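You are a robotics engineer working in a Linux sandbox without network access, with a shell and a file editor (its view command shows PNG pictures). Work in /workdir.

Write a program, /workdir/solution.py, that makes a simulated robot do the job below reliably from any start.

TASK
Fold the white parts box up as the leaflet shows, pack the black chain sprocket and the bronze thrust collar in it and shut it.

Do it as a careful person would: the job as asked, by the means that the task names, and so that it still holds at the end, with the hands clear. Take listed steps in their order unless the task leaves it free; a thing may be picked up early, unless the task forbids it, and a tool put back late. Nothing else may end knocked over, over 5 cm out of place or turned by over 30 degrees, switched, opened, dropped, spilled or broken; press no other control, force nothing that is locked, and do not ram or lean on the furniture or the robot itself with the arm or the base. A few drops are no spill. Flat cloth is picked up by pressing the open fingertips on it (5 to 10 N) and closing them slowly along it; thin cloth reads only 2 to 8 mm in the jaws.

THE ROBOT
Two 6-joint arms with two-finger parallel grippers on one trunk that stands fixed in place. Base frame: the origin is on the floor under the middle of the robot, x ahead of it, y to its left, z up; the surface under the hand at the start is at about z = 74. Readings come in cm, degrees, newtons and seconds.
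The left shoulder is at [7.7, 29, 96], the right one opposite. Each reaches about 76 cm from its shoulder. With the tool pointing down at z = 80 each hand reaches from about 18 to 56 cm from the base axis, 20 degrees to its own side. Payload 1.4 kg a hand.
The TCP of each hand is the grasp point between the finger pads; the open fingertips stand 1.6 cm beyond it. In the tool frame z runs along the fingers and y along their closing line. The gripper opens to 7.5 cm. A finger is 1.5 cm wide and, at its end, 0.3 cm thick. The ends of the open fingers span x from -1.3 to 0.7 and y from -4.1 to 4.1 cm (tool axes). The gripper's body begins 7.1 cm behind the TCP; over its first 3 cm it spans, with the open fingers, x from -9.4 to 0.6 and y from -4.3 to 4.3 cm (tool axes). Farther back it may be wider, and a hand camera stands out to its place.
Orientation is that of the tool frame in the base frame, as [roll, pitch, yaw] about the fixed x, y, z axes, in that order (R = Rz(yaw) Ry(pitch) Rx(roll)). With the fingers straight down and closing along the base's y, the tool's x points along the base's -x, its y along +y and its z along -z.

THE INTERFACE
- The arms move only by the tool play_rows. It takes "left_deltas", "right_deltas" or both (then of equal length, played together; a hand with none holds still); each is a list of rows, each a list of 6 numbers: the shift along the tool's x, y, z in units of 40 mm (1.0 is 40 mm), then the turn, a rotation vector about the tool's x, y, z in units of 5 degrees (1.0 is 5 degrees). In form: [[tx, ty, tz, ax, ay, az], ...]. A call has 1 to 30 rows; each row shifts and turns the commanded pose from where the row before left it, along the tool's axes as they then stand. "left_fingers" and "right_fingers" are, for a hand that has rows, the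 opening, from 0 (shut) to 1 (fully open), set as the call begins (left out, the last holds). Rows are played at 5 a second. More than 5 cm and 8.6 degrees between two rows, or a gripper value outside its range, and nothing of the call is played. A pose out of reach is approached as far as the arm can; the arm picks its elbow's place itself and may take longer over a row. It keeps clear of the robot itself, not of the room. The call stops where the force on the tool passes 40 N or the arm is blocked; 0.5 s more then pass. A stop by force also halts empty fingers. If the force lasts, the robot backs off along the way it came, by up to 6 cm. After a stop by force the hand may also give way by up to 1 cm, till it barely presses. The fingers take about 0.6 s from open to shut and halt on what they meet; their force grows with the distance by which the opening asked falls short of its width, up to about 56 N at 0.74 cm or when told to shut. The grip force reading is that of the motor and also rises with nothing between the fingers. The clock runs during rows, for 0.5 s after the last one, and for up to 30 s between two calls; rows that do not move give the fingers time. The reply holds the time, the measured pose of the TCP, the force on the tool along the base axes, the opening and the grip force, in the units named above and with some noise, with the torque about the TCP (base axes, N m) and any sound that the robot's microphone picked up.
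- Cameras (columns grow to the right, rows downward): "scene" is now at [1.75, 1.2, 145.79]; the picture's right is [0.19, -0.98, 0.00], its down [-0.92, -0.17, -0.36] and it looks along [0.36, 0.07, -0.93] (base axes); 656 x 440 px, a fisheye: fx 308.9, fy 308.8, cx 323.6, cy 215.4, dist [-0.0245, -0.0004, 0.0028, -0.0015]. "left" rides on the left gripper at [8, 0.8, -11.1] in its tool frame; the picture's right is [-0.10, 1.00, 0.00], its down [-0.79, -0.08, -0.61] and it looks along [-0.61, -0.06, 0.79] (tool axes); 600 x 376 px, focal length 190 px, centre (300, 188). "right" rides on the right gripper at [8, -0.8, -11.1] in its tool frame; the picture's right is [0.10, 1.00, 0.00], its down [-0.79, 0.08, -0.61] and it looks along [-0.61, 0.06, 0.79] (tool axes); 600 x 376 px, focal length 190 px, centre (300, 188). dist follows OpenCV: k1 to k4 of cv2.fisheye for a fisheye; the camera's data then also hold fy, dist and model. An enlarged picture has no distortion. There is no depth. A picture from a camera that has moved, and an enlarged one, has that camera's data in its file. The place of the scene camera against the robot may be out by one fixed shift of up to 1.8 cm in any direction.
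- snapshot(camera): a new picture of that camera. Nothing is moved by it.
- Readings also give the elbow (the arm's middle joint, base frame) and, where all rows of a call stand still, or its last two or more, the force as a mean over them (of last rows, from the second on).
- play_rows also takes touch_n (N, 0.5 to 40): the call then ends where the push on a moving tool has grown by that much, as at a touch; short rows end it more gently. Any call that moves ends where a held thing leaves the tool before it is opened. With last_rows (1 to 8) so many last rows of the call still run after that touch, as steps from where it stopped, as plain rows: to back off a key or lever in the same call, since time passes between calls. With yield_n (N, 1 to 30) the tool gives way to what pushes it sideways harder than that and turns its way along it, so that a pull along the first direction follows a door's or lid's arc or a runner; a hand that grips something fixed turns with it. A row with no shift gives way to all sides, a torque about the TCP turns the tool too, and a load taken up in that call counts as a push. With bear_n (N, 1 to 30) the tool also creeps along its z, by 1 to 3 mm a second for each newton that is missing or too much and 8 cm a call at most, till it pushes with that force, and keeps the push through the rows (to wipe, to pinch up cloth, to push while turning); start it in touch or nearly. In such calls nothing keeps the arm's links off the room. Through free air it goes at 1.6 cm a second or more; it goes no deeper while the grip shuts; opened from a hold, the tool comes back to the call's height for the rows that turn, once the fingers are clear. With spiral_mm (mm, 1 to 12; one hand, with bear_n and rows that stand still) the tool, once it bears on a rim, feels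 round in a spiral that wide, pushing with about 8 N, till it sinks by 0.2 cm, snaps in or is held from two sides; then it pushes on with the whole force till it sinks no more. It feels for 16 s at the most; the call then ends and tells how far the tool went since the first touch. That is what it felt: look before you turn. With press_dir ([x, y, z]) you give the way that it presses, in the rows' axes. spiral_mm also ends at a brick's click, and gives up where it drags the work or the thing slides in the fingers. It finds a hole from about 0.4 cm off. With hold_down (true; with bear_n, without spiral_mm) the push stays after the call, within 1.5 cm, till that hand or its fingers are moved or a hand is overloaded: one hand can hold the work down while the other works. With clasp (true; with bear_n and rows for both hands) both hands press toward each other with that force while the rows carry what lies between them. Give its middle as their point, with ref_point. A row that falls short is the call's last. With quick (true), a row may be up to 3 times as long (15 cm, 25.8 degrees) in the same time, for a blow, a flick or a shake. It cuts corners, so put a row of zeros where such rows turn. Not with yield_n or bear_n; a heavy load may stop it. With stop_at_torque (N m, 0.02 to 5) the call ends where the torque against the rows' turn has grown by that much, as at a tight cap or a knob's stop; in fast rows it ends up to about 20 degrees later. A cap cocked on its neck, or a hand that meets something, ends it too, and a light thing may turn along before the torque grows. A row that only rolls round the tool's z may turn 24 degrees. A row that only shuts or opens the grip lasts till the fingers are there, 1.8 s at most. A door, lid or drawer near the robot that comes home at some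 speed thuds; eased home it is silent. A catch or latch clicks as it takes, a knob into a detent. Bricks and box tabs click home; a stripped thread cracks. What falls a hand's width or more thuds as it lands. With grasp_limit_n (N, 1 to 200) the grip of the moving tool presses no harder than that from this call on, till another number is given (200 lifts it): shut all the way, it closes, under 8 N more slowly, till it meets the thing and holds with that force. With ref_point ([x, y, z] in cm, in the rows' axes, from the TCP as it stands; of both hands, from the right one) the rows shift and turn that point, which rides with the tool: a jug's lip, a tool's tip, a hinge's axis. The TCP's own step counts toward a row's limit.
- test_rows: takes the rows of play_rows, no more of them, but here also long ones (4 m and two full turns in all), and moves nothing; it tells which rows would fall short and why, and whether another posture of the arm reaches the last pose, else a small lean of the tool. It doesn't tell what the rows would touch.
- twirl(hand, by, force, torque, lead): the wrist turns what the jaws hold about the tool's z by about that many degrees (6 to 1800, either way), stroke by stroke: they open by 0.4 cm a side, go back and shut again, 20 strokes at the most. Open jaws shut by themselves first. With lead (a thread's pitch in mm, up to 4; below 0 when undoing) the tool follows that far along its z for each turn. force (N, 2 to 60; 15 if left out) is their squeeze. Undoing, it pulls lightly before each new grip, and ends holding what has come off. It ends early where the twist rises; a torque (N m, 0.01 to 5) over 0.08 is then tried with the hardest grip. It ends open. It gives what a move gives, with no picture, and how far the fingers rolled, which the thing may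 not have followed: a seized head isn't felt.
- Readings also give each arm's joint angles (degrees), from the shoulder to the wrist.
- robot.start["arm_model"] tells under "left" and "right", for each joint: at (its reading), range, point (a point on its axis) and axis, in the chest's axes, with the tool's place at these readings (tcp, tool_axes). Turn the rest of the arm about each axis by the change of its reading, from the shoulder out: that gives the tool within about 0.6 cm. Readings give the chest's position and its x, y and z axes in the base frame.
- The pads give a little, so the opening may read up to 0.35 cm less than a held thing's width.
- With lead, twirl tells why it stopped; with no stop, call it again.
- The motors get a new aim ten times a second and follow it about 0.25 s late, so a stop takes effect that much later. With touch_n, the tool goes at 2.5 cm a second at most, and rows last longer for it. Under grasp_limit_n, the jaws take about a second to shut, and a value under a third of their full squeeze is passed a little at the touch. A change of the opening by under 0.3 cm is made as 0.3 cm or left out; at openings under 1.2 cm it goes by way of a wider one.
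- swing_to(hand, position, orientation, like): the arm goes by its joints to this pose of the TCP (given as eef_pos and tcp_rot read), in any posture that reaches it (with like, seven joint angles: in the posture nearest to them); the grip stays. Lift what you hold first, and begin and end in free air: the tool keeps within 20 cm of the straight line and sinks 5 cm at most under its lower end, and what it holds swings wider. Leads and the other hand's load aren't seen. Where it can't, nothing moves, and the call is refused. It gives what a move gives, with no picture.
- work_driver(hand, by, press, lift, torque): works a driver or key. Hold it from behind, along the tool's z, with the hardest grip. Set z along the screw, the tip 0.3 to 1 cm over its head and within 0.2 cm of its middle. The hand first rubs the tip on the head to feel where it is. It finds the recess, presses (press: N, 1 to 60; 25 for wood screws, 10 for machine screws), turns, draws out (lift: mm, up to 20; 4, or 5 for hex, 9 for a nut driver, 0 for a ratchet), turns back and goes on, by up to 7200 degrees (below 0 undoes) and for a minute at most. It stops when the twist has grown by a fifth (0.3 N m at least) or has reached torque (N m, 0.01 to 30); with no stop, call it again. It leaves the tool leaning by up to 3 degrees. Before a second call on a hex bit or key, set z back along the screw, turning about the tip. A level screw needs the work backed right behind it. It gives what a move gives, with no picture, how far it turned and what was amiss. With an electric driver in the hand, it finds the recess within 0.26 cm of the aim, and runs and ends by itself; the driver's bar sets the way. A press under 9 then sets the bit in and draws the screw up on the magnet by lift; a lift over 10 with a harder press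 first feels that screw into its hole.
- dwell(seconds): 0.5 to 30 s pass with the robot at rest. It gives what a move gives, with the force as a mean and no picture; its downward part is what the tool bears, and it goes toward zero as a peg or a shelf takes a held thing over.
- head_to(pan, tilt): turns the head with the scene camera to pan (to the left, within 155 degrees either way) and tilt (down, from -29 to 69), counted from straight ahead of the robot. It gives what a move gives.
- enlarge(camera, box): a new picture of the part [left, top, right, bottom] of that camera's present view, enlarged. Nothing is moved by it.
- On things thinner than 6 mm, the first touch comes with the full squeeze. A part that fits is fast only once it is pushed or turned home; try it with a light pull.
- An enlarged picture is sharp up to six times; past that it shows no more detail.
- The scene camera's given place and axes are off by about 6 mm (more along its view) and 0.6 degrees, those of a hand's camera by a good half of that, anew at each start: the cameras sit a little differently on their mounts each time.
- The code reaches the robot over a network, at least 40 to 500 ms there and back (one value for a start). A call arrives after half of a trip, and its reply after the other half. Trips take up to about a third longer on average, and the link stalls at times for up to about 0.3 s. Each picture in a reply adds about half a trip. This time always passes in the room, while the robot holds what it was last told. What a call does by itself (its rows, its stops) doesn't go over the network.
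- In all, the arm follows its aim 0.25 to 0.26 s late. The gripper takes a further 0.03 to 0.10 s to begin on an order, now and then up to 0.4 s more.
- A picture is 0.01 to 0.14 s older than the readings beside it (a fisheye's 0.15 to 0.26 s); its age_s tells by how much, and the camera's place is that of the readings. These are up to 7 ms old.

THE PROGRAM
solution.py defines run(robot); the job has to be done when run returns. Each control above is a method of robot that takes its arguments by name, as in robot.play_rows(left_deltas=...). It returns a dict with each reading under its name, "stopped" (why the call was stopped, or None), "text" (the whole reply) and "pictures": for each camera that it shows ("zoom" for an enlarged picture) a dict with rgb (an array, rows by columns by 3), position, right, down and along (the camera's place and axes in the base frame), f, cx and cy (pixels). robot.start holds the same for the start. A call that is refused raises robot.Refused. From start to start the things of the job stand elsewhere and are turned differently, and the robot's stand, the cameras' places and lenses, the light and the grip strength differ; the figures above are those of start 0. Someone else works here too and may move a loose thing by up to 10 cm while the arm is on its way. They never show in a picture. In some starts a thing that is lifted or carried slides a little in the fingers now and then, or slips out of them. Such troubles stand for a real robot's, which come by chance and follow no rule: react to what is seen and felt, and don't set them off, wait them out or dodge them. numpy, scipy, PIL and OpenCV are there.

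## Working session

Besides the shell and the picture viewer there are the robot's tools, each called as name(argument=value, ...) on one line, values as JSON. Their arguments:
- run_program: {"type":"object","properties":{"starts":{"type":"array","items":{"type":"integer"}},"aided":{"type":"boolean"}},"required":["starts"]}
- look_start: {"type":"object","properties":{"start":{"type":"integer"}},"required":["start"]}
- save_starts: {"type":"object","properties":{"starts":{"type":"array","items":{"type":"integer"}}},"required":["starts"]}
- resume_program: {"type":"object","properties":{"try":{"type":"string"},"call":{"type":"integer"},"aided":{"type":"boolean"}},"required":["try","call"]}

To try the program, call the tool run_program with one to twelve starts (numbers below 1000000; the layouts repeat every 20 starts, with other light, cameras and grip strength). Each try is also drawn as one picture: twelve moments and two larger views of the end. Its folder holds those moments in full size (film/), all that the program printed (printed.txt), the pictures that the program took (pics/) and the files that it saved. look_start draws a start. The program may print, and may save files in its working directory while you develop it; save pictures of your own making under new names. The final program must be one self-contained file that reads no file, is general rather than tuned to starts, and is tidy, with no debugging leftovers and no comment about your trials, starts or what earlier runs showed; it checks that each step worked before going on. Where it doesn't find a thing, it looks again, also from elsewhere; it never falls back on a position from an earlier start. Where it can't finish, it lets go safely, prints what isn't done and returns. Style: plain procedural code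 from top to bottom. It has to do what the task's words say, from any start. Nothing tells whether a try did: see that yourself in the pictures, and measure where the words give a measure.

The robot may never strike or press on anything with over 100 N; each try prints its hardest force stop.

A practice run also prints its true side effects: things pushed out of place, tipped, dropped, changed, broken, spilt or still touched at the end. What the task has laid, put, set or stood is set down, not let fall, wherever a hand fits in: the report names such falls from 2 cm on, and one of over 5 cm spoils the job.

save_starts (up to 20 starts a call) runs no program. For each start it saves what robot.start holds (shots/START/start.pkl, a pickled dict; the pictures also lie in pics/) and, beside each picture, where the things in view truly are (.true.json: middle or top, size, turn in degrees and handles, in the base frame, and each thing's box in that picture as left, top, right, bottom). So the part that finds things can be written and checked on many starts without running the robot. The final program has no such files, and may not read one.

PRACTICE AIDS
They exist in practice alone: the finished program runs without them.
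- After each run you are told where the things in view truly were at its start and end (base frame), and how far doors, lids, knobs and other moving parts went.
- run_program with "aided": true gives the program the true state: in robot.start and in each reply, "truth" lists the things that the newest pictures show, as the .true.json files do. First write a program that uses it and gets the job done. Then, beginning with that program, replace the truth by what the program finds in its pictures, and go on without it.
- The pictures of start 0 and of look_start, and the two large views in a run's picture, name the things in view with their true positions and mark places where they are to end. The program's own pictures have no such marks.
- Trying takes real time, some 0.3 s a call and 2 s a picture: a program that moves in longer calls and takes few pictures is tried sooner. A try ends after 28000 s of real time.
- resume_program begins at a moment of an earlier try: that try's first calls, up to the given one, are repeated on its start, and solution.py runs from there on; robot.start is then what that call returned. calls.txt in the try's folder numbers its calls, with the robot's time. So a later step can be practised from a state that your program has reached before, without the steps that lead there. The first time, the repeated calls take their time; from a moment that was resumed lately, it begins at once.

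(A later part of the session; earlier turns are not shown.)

```bash
cd /workdir && cat src/e_plan.py src/f_look.py src/g_fold.py
```

```text
# ---------------------------------------------------------------- placing the box within the arms' reach

def room_gap(points):
    """Distance from the robot's own base plate and from the leaflet."""
    plate = np.stack([points[..., 0] - 17, points[..., 2] - 86.5], -1)
    plate = norm(np.maximum(plate, 0)) + np.minimum(plate.max(-1), 0)
    along, behind, up = np.moveaxis((points - S.leaflet.foot) @ S.leaflet.axes, -1, 0)
    return np.minimum(plate, np.maximum(np.maximum(-behind, abs(along) - S.leaflet.half_width), up - 32) - 0.7)


def parts_gap(points):
    """Distance from the parts that lie on the table."""
    gaps = [norm(points - [*part.place, TABLE]) - 2.8 for part in S.parts if not part.packed]
    return np.min(gaps + [np.full(points.shape[:-1], 99)], 0)


def blank_rims(boxes):
    """Points along the blank's edges with the box in each of these places."""
    turns, shifts = panel_frames(np.r_[0, 0, 0, S.x[3:]])[:2]
    rim = (np.einsum("nij,nj->ni", turns[EDGE_PANEL], EDGE) + shifts[EDGE_PANEL])[::8]
    return (spin(2, boxes[:, None, 2]) @ rim[..., None])[..., 0] + np.c_[boxes[:, :2], 0 * boxes[:, 0]][:, None]


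def margins(way, boxes):
    """How easily (1 is enough) the arms take a way's poses with the box in each of these places."""
    turn, shift = spin(2, boxes[:, None, 2]), np.c_[boxes[:, :2], np.full(len(boxes), TABLE)][:, None]
    aims = []
    for arm, poses, _ in way.poses:
        points, R = map(np.array, zip(*poses))
        aims.append(aims_for(arm, (turn @ points[..., None])[..., 0] + shift, turn @ R))
    margin = np.min([slack(arm, q).min(1) / 4 for (arm, _, _), q in zip(way.poses, aims)], 0)
    for group in np.array_split(np.nonzero(margin > 0)[0], len(boxes) // 100 + 1):
        if not len(group):
            continue
        bodies = [balls(arm, q[group], opening) for (arm, _, opening), q in zip(way.poses, aims)]
        gaps = [(np.minimum(room_gap(centres), parts_gap(centres)) - radii).min((1, 2)) for centres, radii in bodies]
        if len(bodies) == 2:
            (a, radii), (b, _) = bodies
            gaps.append((norm(a[:, :, :, None] - b[:, :, None]) - radii[:, None] - radii).min((1, 2, 3)) - 4.5)
        margin[group] = np.minimum(margin[group], np.min(gaps, 0))
    return margin


def blank_margins(boxes):
    """How well (1 is enough) the blank lies on the table and clear of other things in these places."""
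    points = blank_rims(boxes)
    height = points[..., 2] - TABLE
    under_plate = np.where(height < 4, 5, 1) * (points[..., 0] < 25)
    gaps = np.minimum(room_gap(points + under_plate[..., None] * [1, 0, 0]), parts_gap(points) - 1.2 - 0.9 * height)
    spine = spin(2, boxes[:, None, 2])[..., :2, :2] @ np.array(mirrored([(6, -14), (6, 24)]))[..., None]
    on_table = spine[..., 0] + boxes[:, None, :2] - [S.table_edge, S.table_end]
    return np.minimum(gaps.min(1), on_table.min((1, 2)))


SLIP = 0.2  # how much farther pressing fingertips go than the blank under them


def walls_up():
    return [s for s in (-1, 1) if angle(("side", s)) > 60]


def ways_to_shift():
    """Holds for moving the box: on a side wall or, while there is none, on its floor."""
    holds = [(np.array([s * 8, 0, 3.2]), pointing(heading)) for s in walls_up() for heading in (90, 270)]
    holds = holds or [(np.array([0, 0, 0.3]), pointing(heading)) for heading in (0, 90, 180, 270)]
    return [SimpleNamespace(arm=arm, hold=(point, R), ready=(np.r_[point[:2], 9], R),
                            poses=[(arm, [(point, R), (np.r_[point[:2], 9], R)], 6)])
            for arm in S.arms.values() for point, R in holds]


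def drag(way, goal):
    """Slides the flat blank there under the open fingertips."""
    shift, press = np.r_[goal[:2] - S.x[:2], 0], 9
    touch_down(way.arm, way.hold, press)
    way.arm.force = 0.6 * press * shift / max(norm(shift), 3) - [0, 0, press]
    S.x[POSE] += (1 + SLIP) * shift
    move(way.arm, [way.hold])
    move(way.arm, [way.hold], force=[0, 0, -press], rows=2)
    move(way.arm, [(way.hold[0] + [0, 0, 0.3], way.hold[1])], force=[0, 0, 0], rows=2)
    S.x[POSE] -= SLIP * shift
    forget(POSE, [2.2, 2.2, 0.1])


def carry(way, goal):
    """Slides and turns the box there by a side wall."""
    move(way.arm, [way.hold], opening=5)
    move(way.arm, [way.hold], opening=0, rows=4, grasp_limit_n=45)
    if way.arm.opening > 1:
        raise Failed("the side wall isn't in the fingers")
    S.x[POSE] = goal
    move(way.arm, [way.hold], turn_speed=20)
    move(way.arm, [way.hold], opening=4, rows=2)
    forget(POSE, [1.2, 1.2, 0.07])


def station(ways):
    """The best of these ways to do a step, after moving the box to where there is a good one."""
    for attempt in range(6):
        here = S.x[None, POSE]
        ease = [margins(way, here)[0] for way in ways]
        if min(max(ease), blank_margins(here)[0] + 1.5) > (1 if attempt < 2 else 0.5):
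            return ways[np.argmax(ease)]
        yaws = S.x[2] + np.radians(np.arange(-48, 49, 8) if walls_up() else 0)
        boxes = np.stack(np.meshgrid(np.arange(26, 47, 1.5), np.arange(-12, 36, 3.0), yaws), -1).reshape(-1, 3)
        boxes = boxes[(blank_margins(boxes) > 0.7) & (blank_margins((boxes + here) / 2) > min(0, *blank_margins(here)))]
        holds = ways_to_shift()
        ends = boxes + (0 if walls_up() else SLIP) * (boxes - here)
        reach = np.array([np.minimum(margins(hold, ends), margins(hold, here)) for hold in holds])
        suited = reach.max(0) > 0.7
        score = 100 * suited - 0.025 * norm(boxes[:, :2] - here[:, :2]) - abs(boxes[:, 2] - here[:, 2])
        for step, weight in zip([ways] + S.next_steps, (1, 0.5, 0.5, 0.5, 0.5)):
            ease = np.max([margins(way, boxes[suited]) for way in step], 0)
            score[suited] += weight * np.clip(ease, -10 * (step is ways), 2.5)
            suited[suited] = ease > 1.5
        hold = holds[reach[:, score.argmax()].argmax()]
        travel(hold.arm, *hold.ready, OPEN)
        look(hold.arm)
        (carry if walls_up() else drag)(hold, boxes[score.argmax()])
        move(hold.arm, [hold.ready])
        look(hold.arm)
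    raise Failed("the box can't be brought within reach")


def arrive(ways):
    """The way to do a step, with its hand over its place and the box seen from there."""
    for _ in range(3):
        last = S.way if S.doubt and any(way is S.way for way in ways) else None
        S.way = way = last or station(ways)
        travel(way.arm, *way.ready, OPEN)
        look(way.arm)
        if margins(way, S.x[None, POSE])[0] > 0.45:
            return way
    raise Failed("the box doesn't stay within reach")


# ---------------------------------------------------------------- looking about

HEAD_POSES = ((10, 62), (-10, 55), (30, 68))  # pan and tilt


def picture(camera):
    return make_view(camera, S.robot.snapshot(camera=camera)["pictures"][camera])


def overview(pan, tilt):
    """A picture of the table from the head, with both arms out of the way."""
    for arm in S.arms.values():
        park(arm)
    read(S.robot.head_to(pan=pan, tilt=tilt))
    return picture("scene")


def from_above(view, xs, ys, height=0):
    """The picture's colours on a level grid over the table, the grid, and where it is in view."""
    points = np.stack(np.meshgrid(xs, ys, TABLE + height, indexing="ij"), -1)[:, :, 0]
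    eye, axes, _ = camera_pose(view, S.x)
    pixels = project(view, eye, axes, points)
    colours = cv2.remap(view.rgb, pixels.astype(np.float32), None, cv2.INTER_LINEAR) + 5.0
    return colours, points[..., :2], in_plain_view(view, S.x, eye, points, pixels)


def largest(mask):
    mask = cv2.morphologyEx(mask.astype(np.uint8), cv2.MORPH_OPEN, np.ones((3, 3)))
    _, labels, stats, _ = cv2.connectedComponentsWithStats(mask, connectivity=4)
    if len(stats) < 2:
        raise Failed("the table and the leaflet aren't seen")
    return labels == 1 + stats[1:, cv2.CC_STAT_AREA].argmax()


def survey(view):
    """Finds the table's near and right edges and the leaflet's foot, by their tints beside the blank's."""
    colours, grid, _ = from_above(view, np.arange(8, 85, 0.5), np.arange(-55, 65, 0.5))
    warmth = colours[..., 0] / colours[..., 2]
    warmth /= np.median(warmth[norm(grid - S.x[:2]) < 7])
    wood = largest(warmth > 1.3)
    S.table_edge = np.percentile(grid[wood.argmax(0), 0, 0][wood.sum(0) > 40], 30)
    S.table_end = np.median(grid[0, wood.argmax(1), 1][wood.sum(1) > 40])
    hull = cv2.convexHull(grid[largest((warmth < 0.87) & (grid[..., 0] > S.table_edge + 10))].astype(np.float32))
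    corners = cv2.approxPolyDP(hull, 1.2, True)[:, 0]
    sides = np.roll(corners, -1, axis=0) - corners
    k = np.argmin(sides[:, 1] + corners[:, 0] + sides[:, 0] / 2)
    S.leaflet = SimpleNamespace(foot=np.r_[corners[k] + sides[k] / 2, TABLE], half_width=norm(sides[k]) / 2 + 2,
                                axes=spin(2, np.arctan2(sides[k, 1], sides[k, 0])) @ spin(0, np.radians(-20)))


def find_discs(view, xs, ys):
    """The places of round, dark things of the parts' size on the table, the plainest first."""
    colours, grid, free = from_above(view, xs, ys, 0.5)
    light = np.log(colours)
    across, along = np.meshgrid(*[np.arange(-4.5, 4.6, xs[1] - xs[0])] * 2)
    radius, sector = np.hypot(across, along), np.arctan2(across, along) // (np.pi / 4) % 8

    def mean(image, zone):
        return cv2.filter2D(image, -1, zone / zone.sum(), borderType=cv2.BORDER_REPLICATE)

    inside = [mean(light, (abs(radius - 1.9) < 0.6) & (sector == k)) for k in range(8)]
    around = [mean(light, (abs(radius - 3.4) < 0.6) & (sector == k)) for k in range(8)]
    contrast = np.sort(np.minimum(np.subtract(around, inside), 1), 0)
    score = (contrast[:2].mean(0) + contrast.mean(0)).max(-1) / 2 * (mean(free * 1.0, radius < 3.2) > 0.9)
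    places = []
    while score.max() > 0.22 and len(places) < 3:
        best = grid.reshape(-1, 2)[score.argmax()]
        weight = np.maximum(score - 0.8 * score.max(), 0) * (norm(grid - best) < 2)
        places.append((grid * weight[..., None]).sum((0, 1)) / weight.sum())
        score[norm(grid - best) < 5] = 0
    return places


def find_box(shift, turn):
    """Finds the box from the head, up to so many cm and degrees from where it is thought to be."""
    for pan, tilt in HEAD_POSES:
        view, before = overview(pan, tilt), S.x.copy()
        S.x = search_pose(view, S.x, shift, turn, 1.4, S.doubt)
        forget(POSE, [2, 2, 0.08])
        if see(view, S.doubt):
            S.doubt, S.way = {name: (angle(name) - 15, angle(name) + 15) for name in S.doubt}, None
            return view
        S.x = before
    raise Failed("the box isn't found")


def find_parts():
    """Finds the parts that aren't in the box yet from the head."""
    loose = [part for part in S.parts if not part.packed]
    for pan, tilt in HEAD_POSES:
        places = find_discs(overview(pan, tilt), np.arange(S.table_edge, 75, 0.4), np.arange(S.table_end, 55, 0.4))
        places = [place for place in places if room_gap(np.r_[place, TABLE]) > 1 and norm(place - S.x[:2]) > 9]
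        if len(places) >= len(loose):
            for part, place in zip(loose, sorted(places[:len(loose)], key=lambda place: place[1])):
                part.place = place
            return
    raise Failed("a part isn't found")


def look(arm):
    """Finds the box and the angles of the creases in doubt in a new picture of this hand's camera."""
    view = picture(arm.hand)
    if not see(view, S.doubt):
        loosen(POSE, [1.5, 1.5, 0.07])
        if not see(view, S.doubt):
            raise Failed("the box isn't seen")
    S.doubt = {}


def calibrate(arm):
    """Learns how a hand and its camera are off their readings, by looking at the blank in several ways."""
    side, found = -arm.sign, 0
    middle = np.array([31, side * np.clip(side * S.x[1], -2, 28), TABLE + 10])
    for shift, turn, lean, towards in (([0, 3, 3], 0, 0, 0), ([3, 6, 0], -70, 15, 180), ([-1, 0, 0], 15, 20, 90),
                                       ([-2, 5, -2], -80, 15, 0)):
        glide(arm, aims_for(arm, middle + np.multiply(shift, [1, side, 1]),
                            pointing(180 + side * turn, lean, side * towards)), opening=OPEN)
        view = picture(arm.hand)
        fit_fingertips(view)
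        found += see(view, {}, roughly=found < 2)
    park(arm)
    if found < 2:
        raise Failed(f"the {arm.hand} hand's camera doesn't make out the blank")


def get_ready(robot):
    """Finds the things on the table and calibrates both hands."""
    S.robot, S.arms = robot, {hand: make_arm(robot.start, hand) for hand in HANDS}
    S.safe_height, S.table_edge, S.next_steps, S.doubt, S.way, S.heard = 8, 10, [], {}, None, ""
    read(robot.start)
    start_estimate(38, 15, 0)
    for arm in S.arms.values():
        swing(arm, parked(arm, 0))
    survey(find_box(22, 180))
    S.parts = [SimpleNamespace(place=None, packed=False) for _ in range(2)]
    find_parts()
    for arm in S.arms.values():
        calibrate(arm)


# ---------------------------------------------------------------- folding flaps that lie on the table

KEPT = 0.59  # the share of a bend that a crease keeps when it has been held for some seconds
HOLD_ROWS = 22
MOST_LEAN = 42
PINCH_LEAN = -12


def arc(start, end, step=5.5):
    return np.linspace(start, end, int(abs(end - start) / step) + 2)


def expect(name, degrees):
    """Notes about where a crease should now rest, and that the box may have shifted."""
    S.x[SLOT[name]] = np.radians(degrees)
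    loosen(POSE, [0.75, 0.75, 0.03])


def leaning(work, lean):
    """The tool with its fingers closing across the crease and its top leaning inwards."""
    return pointing(work.heading, lean, np.degrees(np.arctan2(-work.out[1], -work.out[0])))


def slope(work, degrees):
    return work.out * np.cos(np.radians(degrees)) + [0, 0, np.sin(np.radians(degrees))]


def pinned(work, inside, lean, opening, up=0):
    """The pose with the inner fingertip on the card, that far inside the crease."""
    point = work.origin - inside * work.out + [0, 0, 2 * HALF_CARD + up]
    return point + slope(work, lean) * opening / 2, leaning(work, lean)


def on_flap(work, radius, degrees):
    """The pose with the fingers along the flap."""
    return work.origin + [0, 0, HALF_CARD] + radius * slope(work, degrees), leaning(work, degrees - 90)


def ways_to_fold(name, low_only=False):
    """Each hand and heading that might work across this flap's crease."""
    _, at, out, outline = PANELS[name]
    ways, out = [], np.array([*out, 0.0])
    for arm in S.arms.values():
        for heading in (90, 270) if out[0] else (0, 180):
            work = SimpleNamespace(arm=arm, name=name, heading=heading, out=out,
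                                   origin=np.array([*at, 0]) + [0, 22 * (name[0] == "wing"), 0] + 3.2 * (name == "flap") * pointing(heading)[:, 0],
                                   length=((np.array(outline) - at) @ out[:2]).max())
            poses = [pinned(work, 1, -7, OPEN), pinned(work, 2, -3, OPEN, 10), pinned(work, 1, MOST_LEAN, 6.5)]
            if not low_only:
                poses += [on_flap(work, r, 90 + PINCH_LEAN) for r in (2, 8)] + [pinned(work, 4.4, 32, 1.5)]
                poses += [on_flap(work, 2.5, 90 + MOST_LEAN), round_edge(work, 22)[0]]
            work.poses, work.ready = [(arm, poses, 6)], poses[1]
            ways.append(work)
    return ways


def pin(work, inside, lean, force):
    """Sets the open fingers across the flap and presses the inner one on the card."""
    move(work.arm, [pinned(work, inside, lean, OPEN, up) for up in (6, 1)], opening=OPEN)
    move(work.arm, [pinned(work, inside, lean, OPEN)], speed=2, force=[0, 0, -force], rows=6)


def prise(work):
    """Pins the blank with one fingertip and levers a low flap up by its edge with the other."""
    arm, start = work.arm, angle(work.name)
    reach = work.length * np.cos(np.radians(start))
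    inside, lean = OPEN - 0.55 - reach, np.interp(start, [0, 15], [-5, -1])
    pin(work, inside, lean, 23)
    move(arm, [pinned(work, inside, lean, OPEN - 0.55)], rows=4, opening=0, grasp_limit_n=10)
    gap = max(arm.opening, work.length + 0.5)
    inside = gap - reach
    move(arm, [pinned(work, inside, 4, gap - 0.1)], turn_speed=5)
    poses = [pinned(work, inside, x, gap - x / 60) for x in arc(4, MOST_LEAN)]
    move(arm, poses, force=[0, 0, -19])
    move(arm, poses[-1:], force=[0, 0, -14], rows=HOLD_ROWS)
    move(arm, [pinned(work, inside, 36, OPEN)], opening=OPEN, force=[0, 0, -4], rows=3)
    move(arm, [pinned(work, inside, 15, OPEN, 4)], force=[0, 0, 0])
    expect(work.name, 25)


def round_edge(work, degrees):
    """The pose with the fingers round the edge of a flap at this angle, their opening and their depth."""
    R, edge = leaning(work, PINCH_LEAN), on_flap(work, work.length, degrees)[0]
    depth = np.clip(edge[2] - 1, 1, 2.3)
    gap = depth * np.tan(np.radians(90 + PINCH_LEAN - degrees)) + 0.4
    return (edge + depth * R[:, 2] - slope(work, PINCH_LEAN) * gap / 2, R), gap + 2, depth


def bend(work):
    """Pinches a raised flap by its edge and bends it well over. Tells whether the fingers got hold of it."""
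    (tips, R), opening, depth = round_edge(work, angle(work.name))
    arm, radius = work.arm, work.length - depth
    move(arm, [(tips - (depth + 2) * R[:, 2], R), (tips, R)], opening=opening)
    move(arm, [(tips, R)], opening=0, rows=4, grasp_limit_n=20)
    if arm.opening > 1:
        move(arm, [(tips, R)], opening=opening, rows=2)
        move(arm, [(tips - (depth + 2) * R[:, 2], R)])
        return False
    move(arm, [on_flap(work, radius, x) for x in arc(90 + PINCH_LEAN, 90 + MOST_LEAN)],
         force=[0, 0, -4], opening=0, grasp_limit_n=45)
    move(arm, [on_flap(work, radius, 90 + MOST_LEAN)], rows=HOLD_ROWS)
    move(arm, [on_flap(work, radius, x) for x in arc(90 + MOST_LEAN, 90 + PINCH_LEAN)], force=[0, 0, 0])
    move(arm, [on_flap(work, radius, 90 + PINCH_LEAN)], opening=4, rows=2)
    move(arm, [on_flap(work, work.length + 1, 90 + PINCH_LEAN)])
    expect(work.name, KEPT * (90 + MOST_LEAN))
    return True


def press_over(work, top):
    """Pins the blank with one fingertip, closes the other over a standing flap and holds it bent."""
    arm = work.arm
    inside = min(OPEN - 0.8 - work.length * np.cos(np.radians(angle(work.name))), 4.5)
    pin(work, inside, 0, 16)
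    for degrees, lean, rows in ((90, 15, 3), (122, 32, 3), (top, 32, 30), (122, 32, 3), (70, 10, 3)):
        a, b = np.radians([degrees, lean])
        gap = inside * np.cos(b) + work.length * np.cos(a - b)
        if degrees > 90 + lean:
            gap = (inside * np.sin(a) + HALF_CARD * (1 + np.cos(a))) / np.sin(a - b)
        move(arm, [pinned(work, inside, lean, gap)], opening=gap - 0.2, rows=rows, grasp_limit_n=30)
    move(arm, [pinned(work, inside, 10, gap, 0.5), pinned(work, inside, 0, gap, 6)], force=[0, 0, 0])
    expect(work.name, KEPT * top)


def fold_flap(ways, least):
    """Raises a flap off the table and overbends it until it stays at no less than this angle."""
    name, top, too_low = ways[0].name, None, 22
    for _ in range(12):
        work = arrive(ways)
        start = angle(name)
        if start > least:
            return
        S.doubt = {name: (0, 120)}
        if start < too_low:
            prise(work)
        elif start < 56:
            too_low = too_low if bend(work) else start + 3
        else:
            top = min(top + (least + 5 - start) / KEPT if top else (least + 5) / KEPT, 172)
            press_over(work, top)
        S.doubt = {name: (0, angle(name) + 20)}
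    raise Failed(f"the {name} won't stay up")
```

```bash
cd /workdir && cat src/h_two.py src/k_pack.py src/l_lid.py src/m_steps.py src/n_main.py
```

```text
# ---------------------------------------------------------------- folding with one hand while the other holds the blank

def on_panel(name, point, angles):
    """A point of the flat blank and its panel's axes, in the box frame, with creases at these angles."""
    x = np.r_[0, 0, 0, S.x[3:]]
    for crease, degrees in angles.items():
        x[SLOT[crease]] = np.radians(degrees)
    turn, shift = (frames[NAMES.index(name)] for frames in panel_frames(x)[:2])
    return turn @ point + shift - [0, 0, TABLE], turn


def with_holder(work, held, free, v, lean):
    """Ways to take the poses held while the other hand presses on the blank at v, leaning towards +v."""
    ways = []
    for heading in (0, 180):
        hold = np.array([0, v, 2 * HALF_CARD]) + 2 * pointing(heading)[:, 0], pointing(heading, lean, 90)
        holder = [hold] * len(held) + [over(hold)] * len(free)
        way = SimpleNamespace(**vars(work), hold=hold, ready=free[0])
        way.poses = [(work.arm, held + free, 3.5), (other(work.arm), holder, 0)]
        ways.append(way)
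    return ways


def over(pose):
    """The pose drawn back along the fingers until they clear the walls."""
    point, R = pose
    return point - R[:, 2] * (8 - point[2]) / -R[2, 2], R


def hold_blank(way):
    holder = other(way.arm)
    travel(holder, *over(way.hold), 0, alone=False)
    touch_down(holder, way.hold, 12)


def release_blank(way):
    move(other(way.arm), [(way.hold[0] + [0, 0, 0.5], way.hold[1])], force=[0, 0, 0], rows=2)
    move(other(way.arm), [over(way.hold)])
    park(other(way.arm))


EAR_START = 32  # closing the open fingers at this angle takes a straight ear along


def on_ear(work, degrees, up=0):
    """The pose with the fingers astride the ear's top edge."""
    _, s, t = work.name
    point, turn = on_panel(work.name, [s * (11.3 + up), t * 11.1, 0], {work.name: degrees, ("side", s): 82 + up})
    x, z = np.array([0, work.facing, 0]), np.array([-s, 0, 0])
    return point, turn @ np.c_[x, np.cross(z, x), z]


def ways_to_turn(ear):
    ways = []
    for arm in S.arms.values():
        for facing in (-1, 1):
            work = SimpleNamespace(arm=arm, name=ear, facing=facing)
            held, free = [on_ear(work, x) for x in (EAR_START, 90, 150)], [on_ear(work, x, 6) for x in (EAR_START, 90)]
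            ways += with_holder(work, held, free, *((20, 10) if ear[2] < 0 else (-10.5, -30)))
    return ways


def fold_ear(ways, goal):
    """Turns an ear in by its top edge and overbends it until it stays at about the goal."""
    name, top = ways[0].name, None
    for _ in range(4):
        way = arrive(ways)
        arm = way.arm
        if angle(name) > goal - 7:
            return
        start = max(angle(name), EAR_START)
        top = min(top + goal - angle(name), 152) if top else goal / KEPT
        S.doubt = {name: (0, 115)}
        hold_blank(way)
        move(arm, [on_ear(way, start, up) for up in (6, 3, 0)], opening=OPEN if start < 60 else 4)
        move(arm, [on_ear(way, start)], opening=0, rows=4, grasp_limit_n=20)
        move(arm, [on_ear(way, x) for x in arc(start, top, 7.5)], turn_speed=40, rows=(top - start) // 7.5 + 27)
        move(arm, [on_ear(way, x) for x in arc(top, goal, 7.5)], turn_speed=40)
        move(arm, [on_ear(way, goal)], opening=3.5, rows=2)
        move(arm, [on_ear(way, goal, 6)])
        release_blank(way)
        expect(name, goal)
    raise Failed(f"the {name} won't stay in")


def behind(work, angles, lean, opening=0):
    """The pose with the inner fingertip behind a panel that is being rolled over, near its end."""
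    edge = on_panel(work.name, [0, work.end, -HALF_CARD], angles)[0]
    tilt = sum(angles.values())
    downward = -slope(work, max(tilt, 103 + lean))
    point = edge + downward * min(work.depth, (edge[2] - 0.35) / max(-downward[2], 0.01))
    return point + slope(work, lean) * (opening / 2 + 0.25 * (tilt < 180 + lean)), leaning(work, lean)


def rolled(front, roll):
    return {"front": front, "top": roll / 2, "inner": roll / 2}


def astride(work, roll, up=0):
    """The pose and opening with one fingertip on the upright front wall and one on the inner wall."""
    inner = on_panel("inner", [0, work.end + work.depth, -HALF_CARD], rolled(90, roll))[0]
    outer = np.array([0, -7.8, 5.69 - 5.36 + work.depth])
    _, across, rise = inner - outer
    return ((inner + outer) / 2 + [0, 0, up], leaning(work, -np.degrees(np.arctan2(rise, across)))), norm(inner - outer)


def ways_to_roll():
    ways = []
    for arm in S.arms.values():
        for heading in (0, 180):
            work = SimpleNamespace(arm=arm, name="inner", heading=heading, out=np.array([0, -1.0, 0]), end=-19.2, depth=2.2)
            held = [behind(work, rolled(*x), -40, 3.5) for x in ((0, 30), (40, 50), (90, 100))] + [astride(work, 160)[0]]
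            ways += with_holder(work, held, [([0, -14, 10], leaning(work, -15)), over(held[0])] + [astride(work, 180, up)[0] for up in (0, 6)], 1.2, 32)
    return ways


def roll_front(ways):
    """Raises the front wall and rolls the inner wall down over the ears until its tabs click."""
    way = arrive(ways)
    arm = way.arm
    start = rolled(angle("front"), angle("top") + angle("inner"))
    hold_blank(way)
    point, R = behind(way, start, -40)
    move(arm, [(point + [0, -4, 4], R), (point + [0, -1.5, 0], R)], opening=0)
    for states, opening in ((((15, 36), (40, 50)), 0), (((52, 60),), 1.5), (((65, 70),), 3), (((85, 88), (90, 100)), 4.6)):
        move(arm, [behind(way, rolled(*x), -40, opening) for x in states], opening=opening, speed=4, grasp_limit_n=25)
    zoom()
    for roll in (115, 135, 160):
        pose, opening = astride(way, roll)
        move(arm, [pose], opening=opening, speed=4, rows=3)
    release_blank(way)
    zoom()
    move(arm, [astride(way, 180)[0]], opening=0, rows=8, grasp_limit_n=200)
    move(arm, [astride(way, 180)[0]], opening=3, rows=3)
    move(arm, [astride(way, 180, 6)[0]])
    zoom()
    for name in ("front", "top", "inner"):
        expect(name, 90)


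# ---------------------------------------------------------------- handling the parts

HUB_GRIP = 0.5  # the fingertips' height for taking a part by its hub, just over its flange


def grips(arm, places):
    """The least leaning way to hold a part that suits all these places: a tool orientation for each."""
    points = np.array([[[*place, TABLE + height] for place in places] for height in (HUB_GRIP, 9)])
    back = [np.degrees(np.arctan2(*(arm.base[:2] - place)[::-1])) for place in places]
    for lean in range(0, 46, 5):
        for turn in (0, 20, -20, 45, -45, 70, -70):
            R = np.array([pointing(x + turn, lean, x + turn) for x in back])
            q = aims_for(arm, points, np.stack([R, R]))
            centres, radii = balls(arm, q, OPEN)
            if slack(arm, q).min() > 5 and (room_gap(centres) - radii).min() > 1.6:
                return R
    raise Failed("a part is out of reach")


def take(arm, part, R):
    """Looks at a part from near by, takes it by its hub and lifts it a little."""
    travel(arm, *to_box(np.r_[part.place, TABLE + 9], R), OPEN)
    for height in (6, HUB_GRIP):
        places = find_discs(picture(arm.hand), *(part.place[:, None] + np.arange(-9, 9, 0.2)))
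        places = [place for place in places if norm(place - part.place) < 4]
        if not places:
            raise Failed("a part isn't where it was")
        part.place = places[0]
        point, turn = to_box(np.r_[part.place, TABLE + height], R)
        move(arm, [(np.r_[point[:2], max(height, 3)], turn), (point, turn)], speed=6)
    miss = where(arm) - point
    move(arm, [(point - miss * (norm(miss) > 0.3), turn)], opening=0, rows=5, grasp_limit_n=45)
    move(arm, [(point + [0, 0, 1.5], turn)], speed=5)
    check_grip(arm)


def check_grip(arm):
    if not 1.8 < arm.opening < 5.8:
        raise Failed("the part isn't in the fingers")


def set_down(arm, point, R):
    """Lowers the part in the fingers until it bears on what lies at this point, and lets go."""
    touch_down(arm, (point + [0, 0, HUB_GRIP], R), 3, speed=6)
    check_grip(arm)
    move(arm, [(point + [0, 0, HUB_GRIP], R)], force=[0, 0, 0], opening=arm.opening + 1.4, rows=3)
    move(arm, [(point + [0, 0, 9], R)])


def put_aside():
    """Moves the parts to the right, off the blank's way and within easy reach."""
    arm = S.arms["right"]
    spots = np.stack(np.meshgrid(np.arange(S.table_edge + 6, 52), np.arange(max(S.table_end + 6, -33), -10)), -1).reshape(-1, 2)
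    spots = spots[abs(norm(spots - arm.base[:2]) - 34) < 11]
    for part, second in (S.parts, S.parts[::-1]):
        rim = blank_rims(S.x[None, POSE])[0, :, :2]
        free = spots[(norm(spots - second.place) > 9) & (norm(spots[:, None] - rim).min(1) > 6)]
        worth = norm(free - [33, 10]) - 0.15 * norm(free - part.place)
        upright = grips(arm, [part.place])[0, 2, 2] < -0.999
        if len(free) and not (upright and norm(part.place - [33, 10]) > worth.max() - 3):
            spot = free[worth.argmax()]
            start, end = grips(arm, [part.place, spot])
            take(arm, part, start)
            move(arm, [to_box(np.r_[part.place, TABLE + 2.7], start), to_box(np.r_[spot, TABLE + 2.7], end)], speed=12)
            set_down(arm, *to_box(np.r_[spot, TABLE], end))
            part.place = spot


def ways_to_pack():
    """The two parts side by side on the floor, set in with the fingers closing across the box."""
    ways = []
    for R in map(pointing, (90, 270)):
        spots = [np.array([u, 0, 2 * HALF_CARD]) + R[:, 0] for u in (-3.2, 3.2)]
        poses = [(spot + [0, 0, up], R) for spot in spots for up in (HUB_GRIP, 9)]
        ways.append(SimpleNamespace(arm=S.arms["right"], spots=spots, R=R, ready=(np.array([0, 0, 10]), R),
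                                    poses=[(S.arms["right"], poses, 4.5)]))
    return ways


def pack(ways):
    """Sets the parts into the box."""
    for k, part in enumerate(S.parts):
        if not part.packed:
            way = arrive(ways)
            arm, R = way.arm, grips(way.arm, [part.place])[0]
            take(arm, part, R)
            rise(arm, 7.5)
            move(arm, [(way.spots[k] + [0, 0, 7.2], way.R)], speed=14, turn_speed=40)
            check_grip(arm)
            set_down(arm, way.spots[k], way.R)
            part.packed = True


# ---------------------------------------------------------------- shutting the lid

def lid_height():
    return on_panel("lid", [0, 27.49, 0], {})[0][2]


def by_flap(work, back, lid, flap, radius=2.6):
    """The pose with the fingers along the lid's flap."""
    point = on_panel("flap", [0, 27.49 + radius, 0], {"back": back, "lid": lid, "flap": flap})[0]
    return point + 2 * pointing(work.heading)[:, 0], leaning(work, back + lid + flap - 90)


def ways_to_lift():
    ways = []
    for arm in S.arms.values():
        for heading in (0, 180):
            way = SimpleNamespace(arm=arm, name="back", heading=heading, out=np.array([0, 1.0, 0]))
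            way.ready = np.array([0, 22, 17]), pointing(heading)
            way.poses = [(arm, [way.ready, by_flap(way, 0, 0, 98), by_flap(way, 31, 19, 85), by_flap(way, 18, 11, 98, 7)], 4)]
            ways.append(way)
    return ways


def lift_lid(ways):
    """Lifts the lid by its flap until it stays clear of the table."""
    for _ in range(3):
        way = arrive(ways)
        S.safe_height = 16
        if lid_height() > 5.5:
            return
        arm, flap = way.arm, angle("flap")
        start, top, rest = np.array([(angle("back"), angle("lid"), flap), (31, 19, 85), (18, 11, flap)])
        S.doubt = {"back": (0, 45), "lid": (0, 35)}
        move(arm, [by_flap(way, *start, radius) for radius in (7, 2.6)], opening=4)
        move(arm, [by_flap(way, *start)], opening=0, rows=4, grasp_limit_n=30)
        move(arm, [by_flap(way, *x) for x in np.linspace(start, top, 6)])
        move(arm, [by_flap(way, *top)], rows=HOLD_ROWS)
        move(arm, [by_flap(way, *x) for x in np.linspace(top, rest, 3)])
        move(arm, [by_flap(way, *rest)], opening=4, rows=2)
        move(arm, [by_flap(way, *rest, 7)])
        expect("back", rest[0])
        expect("lid", rest[1])
    raise Failed("the lid won't stay up")


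# The back wall's and the lid's angle, how far from its hinge the lid is pushed, and the tool's lean.
LID_PATH = ((20, 10, 12.5, -50), (32, 20, 12, -50), (46, 32, 10, -50), (58, 28, 6, -50), (70, 28, 4.5, -50),
            (90, 35, 4.5, -45), (90, 50, 4.5, -40), (90, 62, 6, -35), (90, 70, 7.5, -30))


def on_lid(work, back, lid, along, lean):
    """The pose with the shut fingertips on the lid's outer face."""
    point = on_panel("lid", [0, 13.14 + along, -HALF_CARD - 0.2], {"back": back, "lid": lid})[0]
    return point, leaning(work, lean)


def ways_to_shut():
    ways = []
    for arm in S.arms.values():
        for heading, second in ((0, 0), (0, 180), (180, 0), (180, 180)):
            way = SimpleNamespace(arm=arm, name="lid", heading=heading, out=np.array([0, 1.0, 0]))
            way.guide, way.ready = pointing(second, 40, -90), (np.array([0, 22, 17]), pointing(heading))
            way.entry = [([0, v, w], leaning(way, lean)) for v, w, lean in ((31, 16, -30), (30, 3, -50), (25.5, 3, -50))]
            poses = [way.ready] + way.entry + [on_lid(way, *state) for state in LID_PATH[::2]]
            stop, push = ([0, -8.2, 3.5], way.guide), ([0, -6.5, 6.7], way.guide)
            way.poses = [(arm, poses, 0), (other(arm), [over(stop)] + [stop] * (len(poses) - 2) + [push], 0)]
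            ways.append(way)
    return ways


def shut_lid(ways):
    """Pushes the back wall up and the lid over; the other hand stops the box and tucks the flap in."""
    way = arrive(ways)
    arm, guide, R = way.arm, other(way.arm), way.guide
    travel(guide, [0, -12, 8], R, 0, alone=False)
    move(guide, [([0, -10, 3.5], R), ([0, -8.2, 3.5], R)])
    S.doubt = {"back": (0, 92), "lid": (0, 92)}
    move(arm, way.entry, opening=0)
    for state in LID_PATH:
        move(arm, [on_lid(way, *state)], speed=6)
    move(arm, [on_lid(way, 90, 74, 7.5, -30)], speed=2, force=[0, 0, -8], rows=4)
    zoom()
    move(guide, [([0, -10.5, 3.5], R), ([0, -10.5, 6.7], R)])
    move(guide, [([0, -5.8, 6.7], R)], speed=3, rows=10)
    zoom()
    move(guide, [([0, -12, 8], R)])
    move(arm, [on_lid(way, 90, 90, 7.5, -30)], speed=2, force=[0, 0, -15], rows=30)
    zoom()
    checkpoint('pressed')
    move(arm, [on_lid(way, 90, 78, 7.5, -30)], speed=2, force=[0, 0, 0], rows=6)
    move(arm, [on_lid(way, 90, 50, 7.5, -30)], speed=3, rows=6)
    zoom()


def list_steps():
    """Each step's function, the ways to do it and the angle at which its flap is to rest."""
    far = 1 if np.cos(S.x[2]) > 0 else -1
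    steps = [(fold_flap, ways_to_fold("inner", low_only=True), 15)]
    steps += [(fold_flap, ways_to_fold(("side", s)), 74) for s in (far, -far)]
    steps += [(fold_ear, ways_to_turn(("ear", s, t)), 85) for t in (-1, 1) for s in (-far, far)]
    steps += [(roll_front, ways_to_roll())]
    steps += [(fold_flap, ways_to_fold(("wing", s)), 89) for s in (far, -far)]
    steps += [(fold_flap, ways_to_fold("flap"), 93)]
    return steps + [(pack, ways_to_pack()), (lift_lid, ways_to_lift()), (shut_lid, ways_to_shut())]


def let_go():
    """Eases both hands off whatever they touch and parks them."""
    for arm in sorted(S.arms.values(), key=lambda arm: arm.force[2], reverse=True):
        point, R = pose_at(arm, arm.aim)
        if point[2] < TABLE + S.safe_height - 0.5:
            try:
                move(arm, [to_box(point, R)], opening=arm.opening + 4, force=[0, 0, 0], rows=3)
                move(arm, [to_box(point - R[:, 2] * min(4, TABLE + S.safe_height - point[2]), R)])
                rise(arm, S.safe_height + 1)
            except Failed as trouble:
                print(trouble)
        swing(arm, parked(arm, 0))


def attempt(step, *arguments):
    """Does a step; where it goes wrong, lets go, finds everything anew and tries again."""
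    for tries_left in (2, 1, 0):
        try:
            return step(*arguments)
        except Failed as trouble:
            if not tries_left:
                raise
            print(f"{trouble}; trying again")
            let_go()
            find_box(12, 30)
            find_parts()
```

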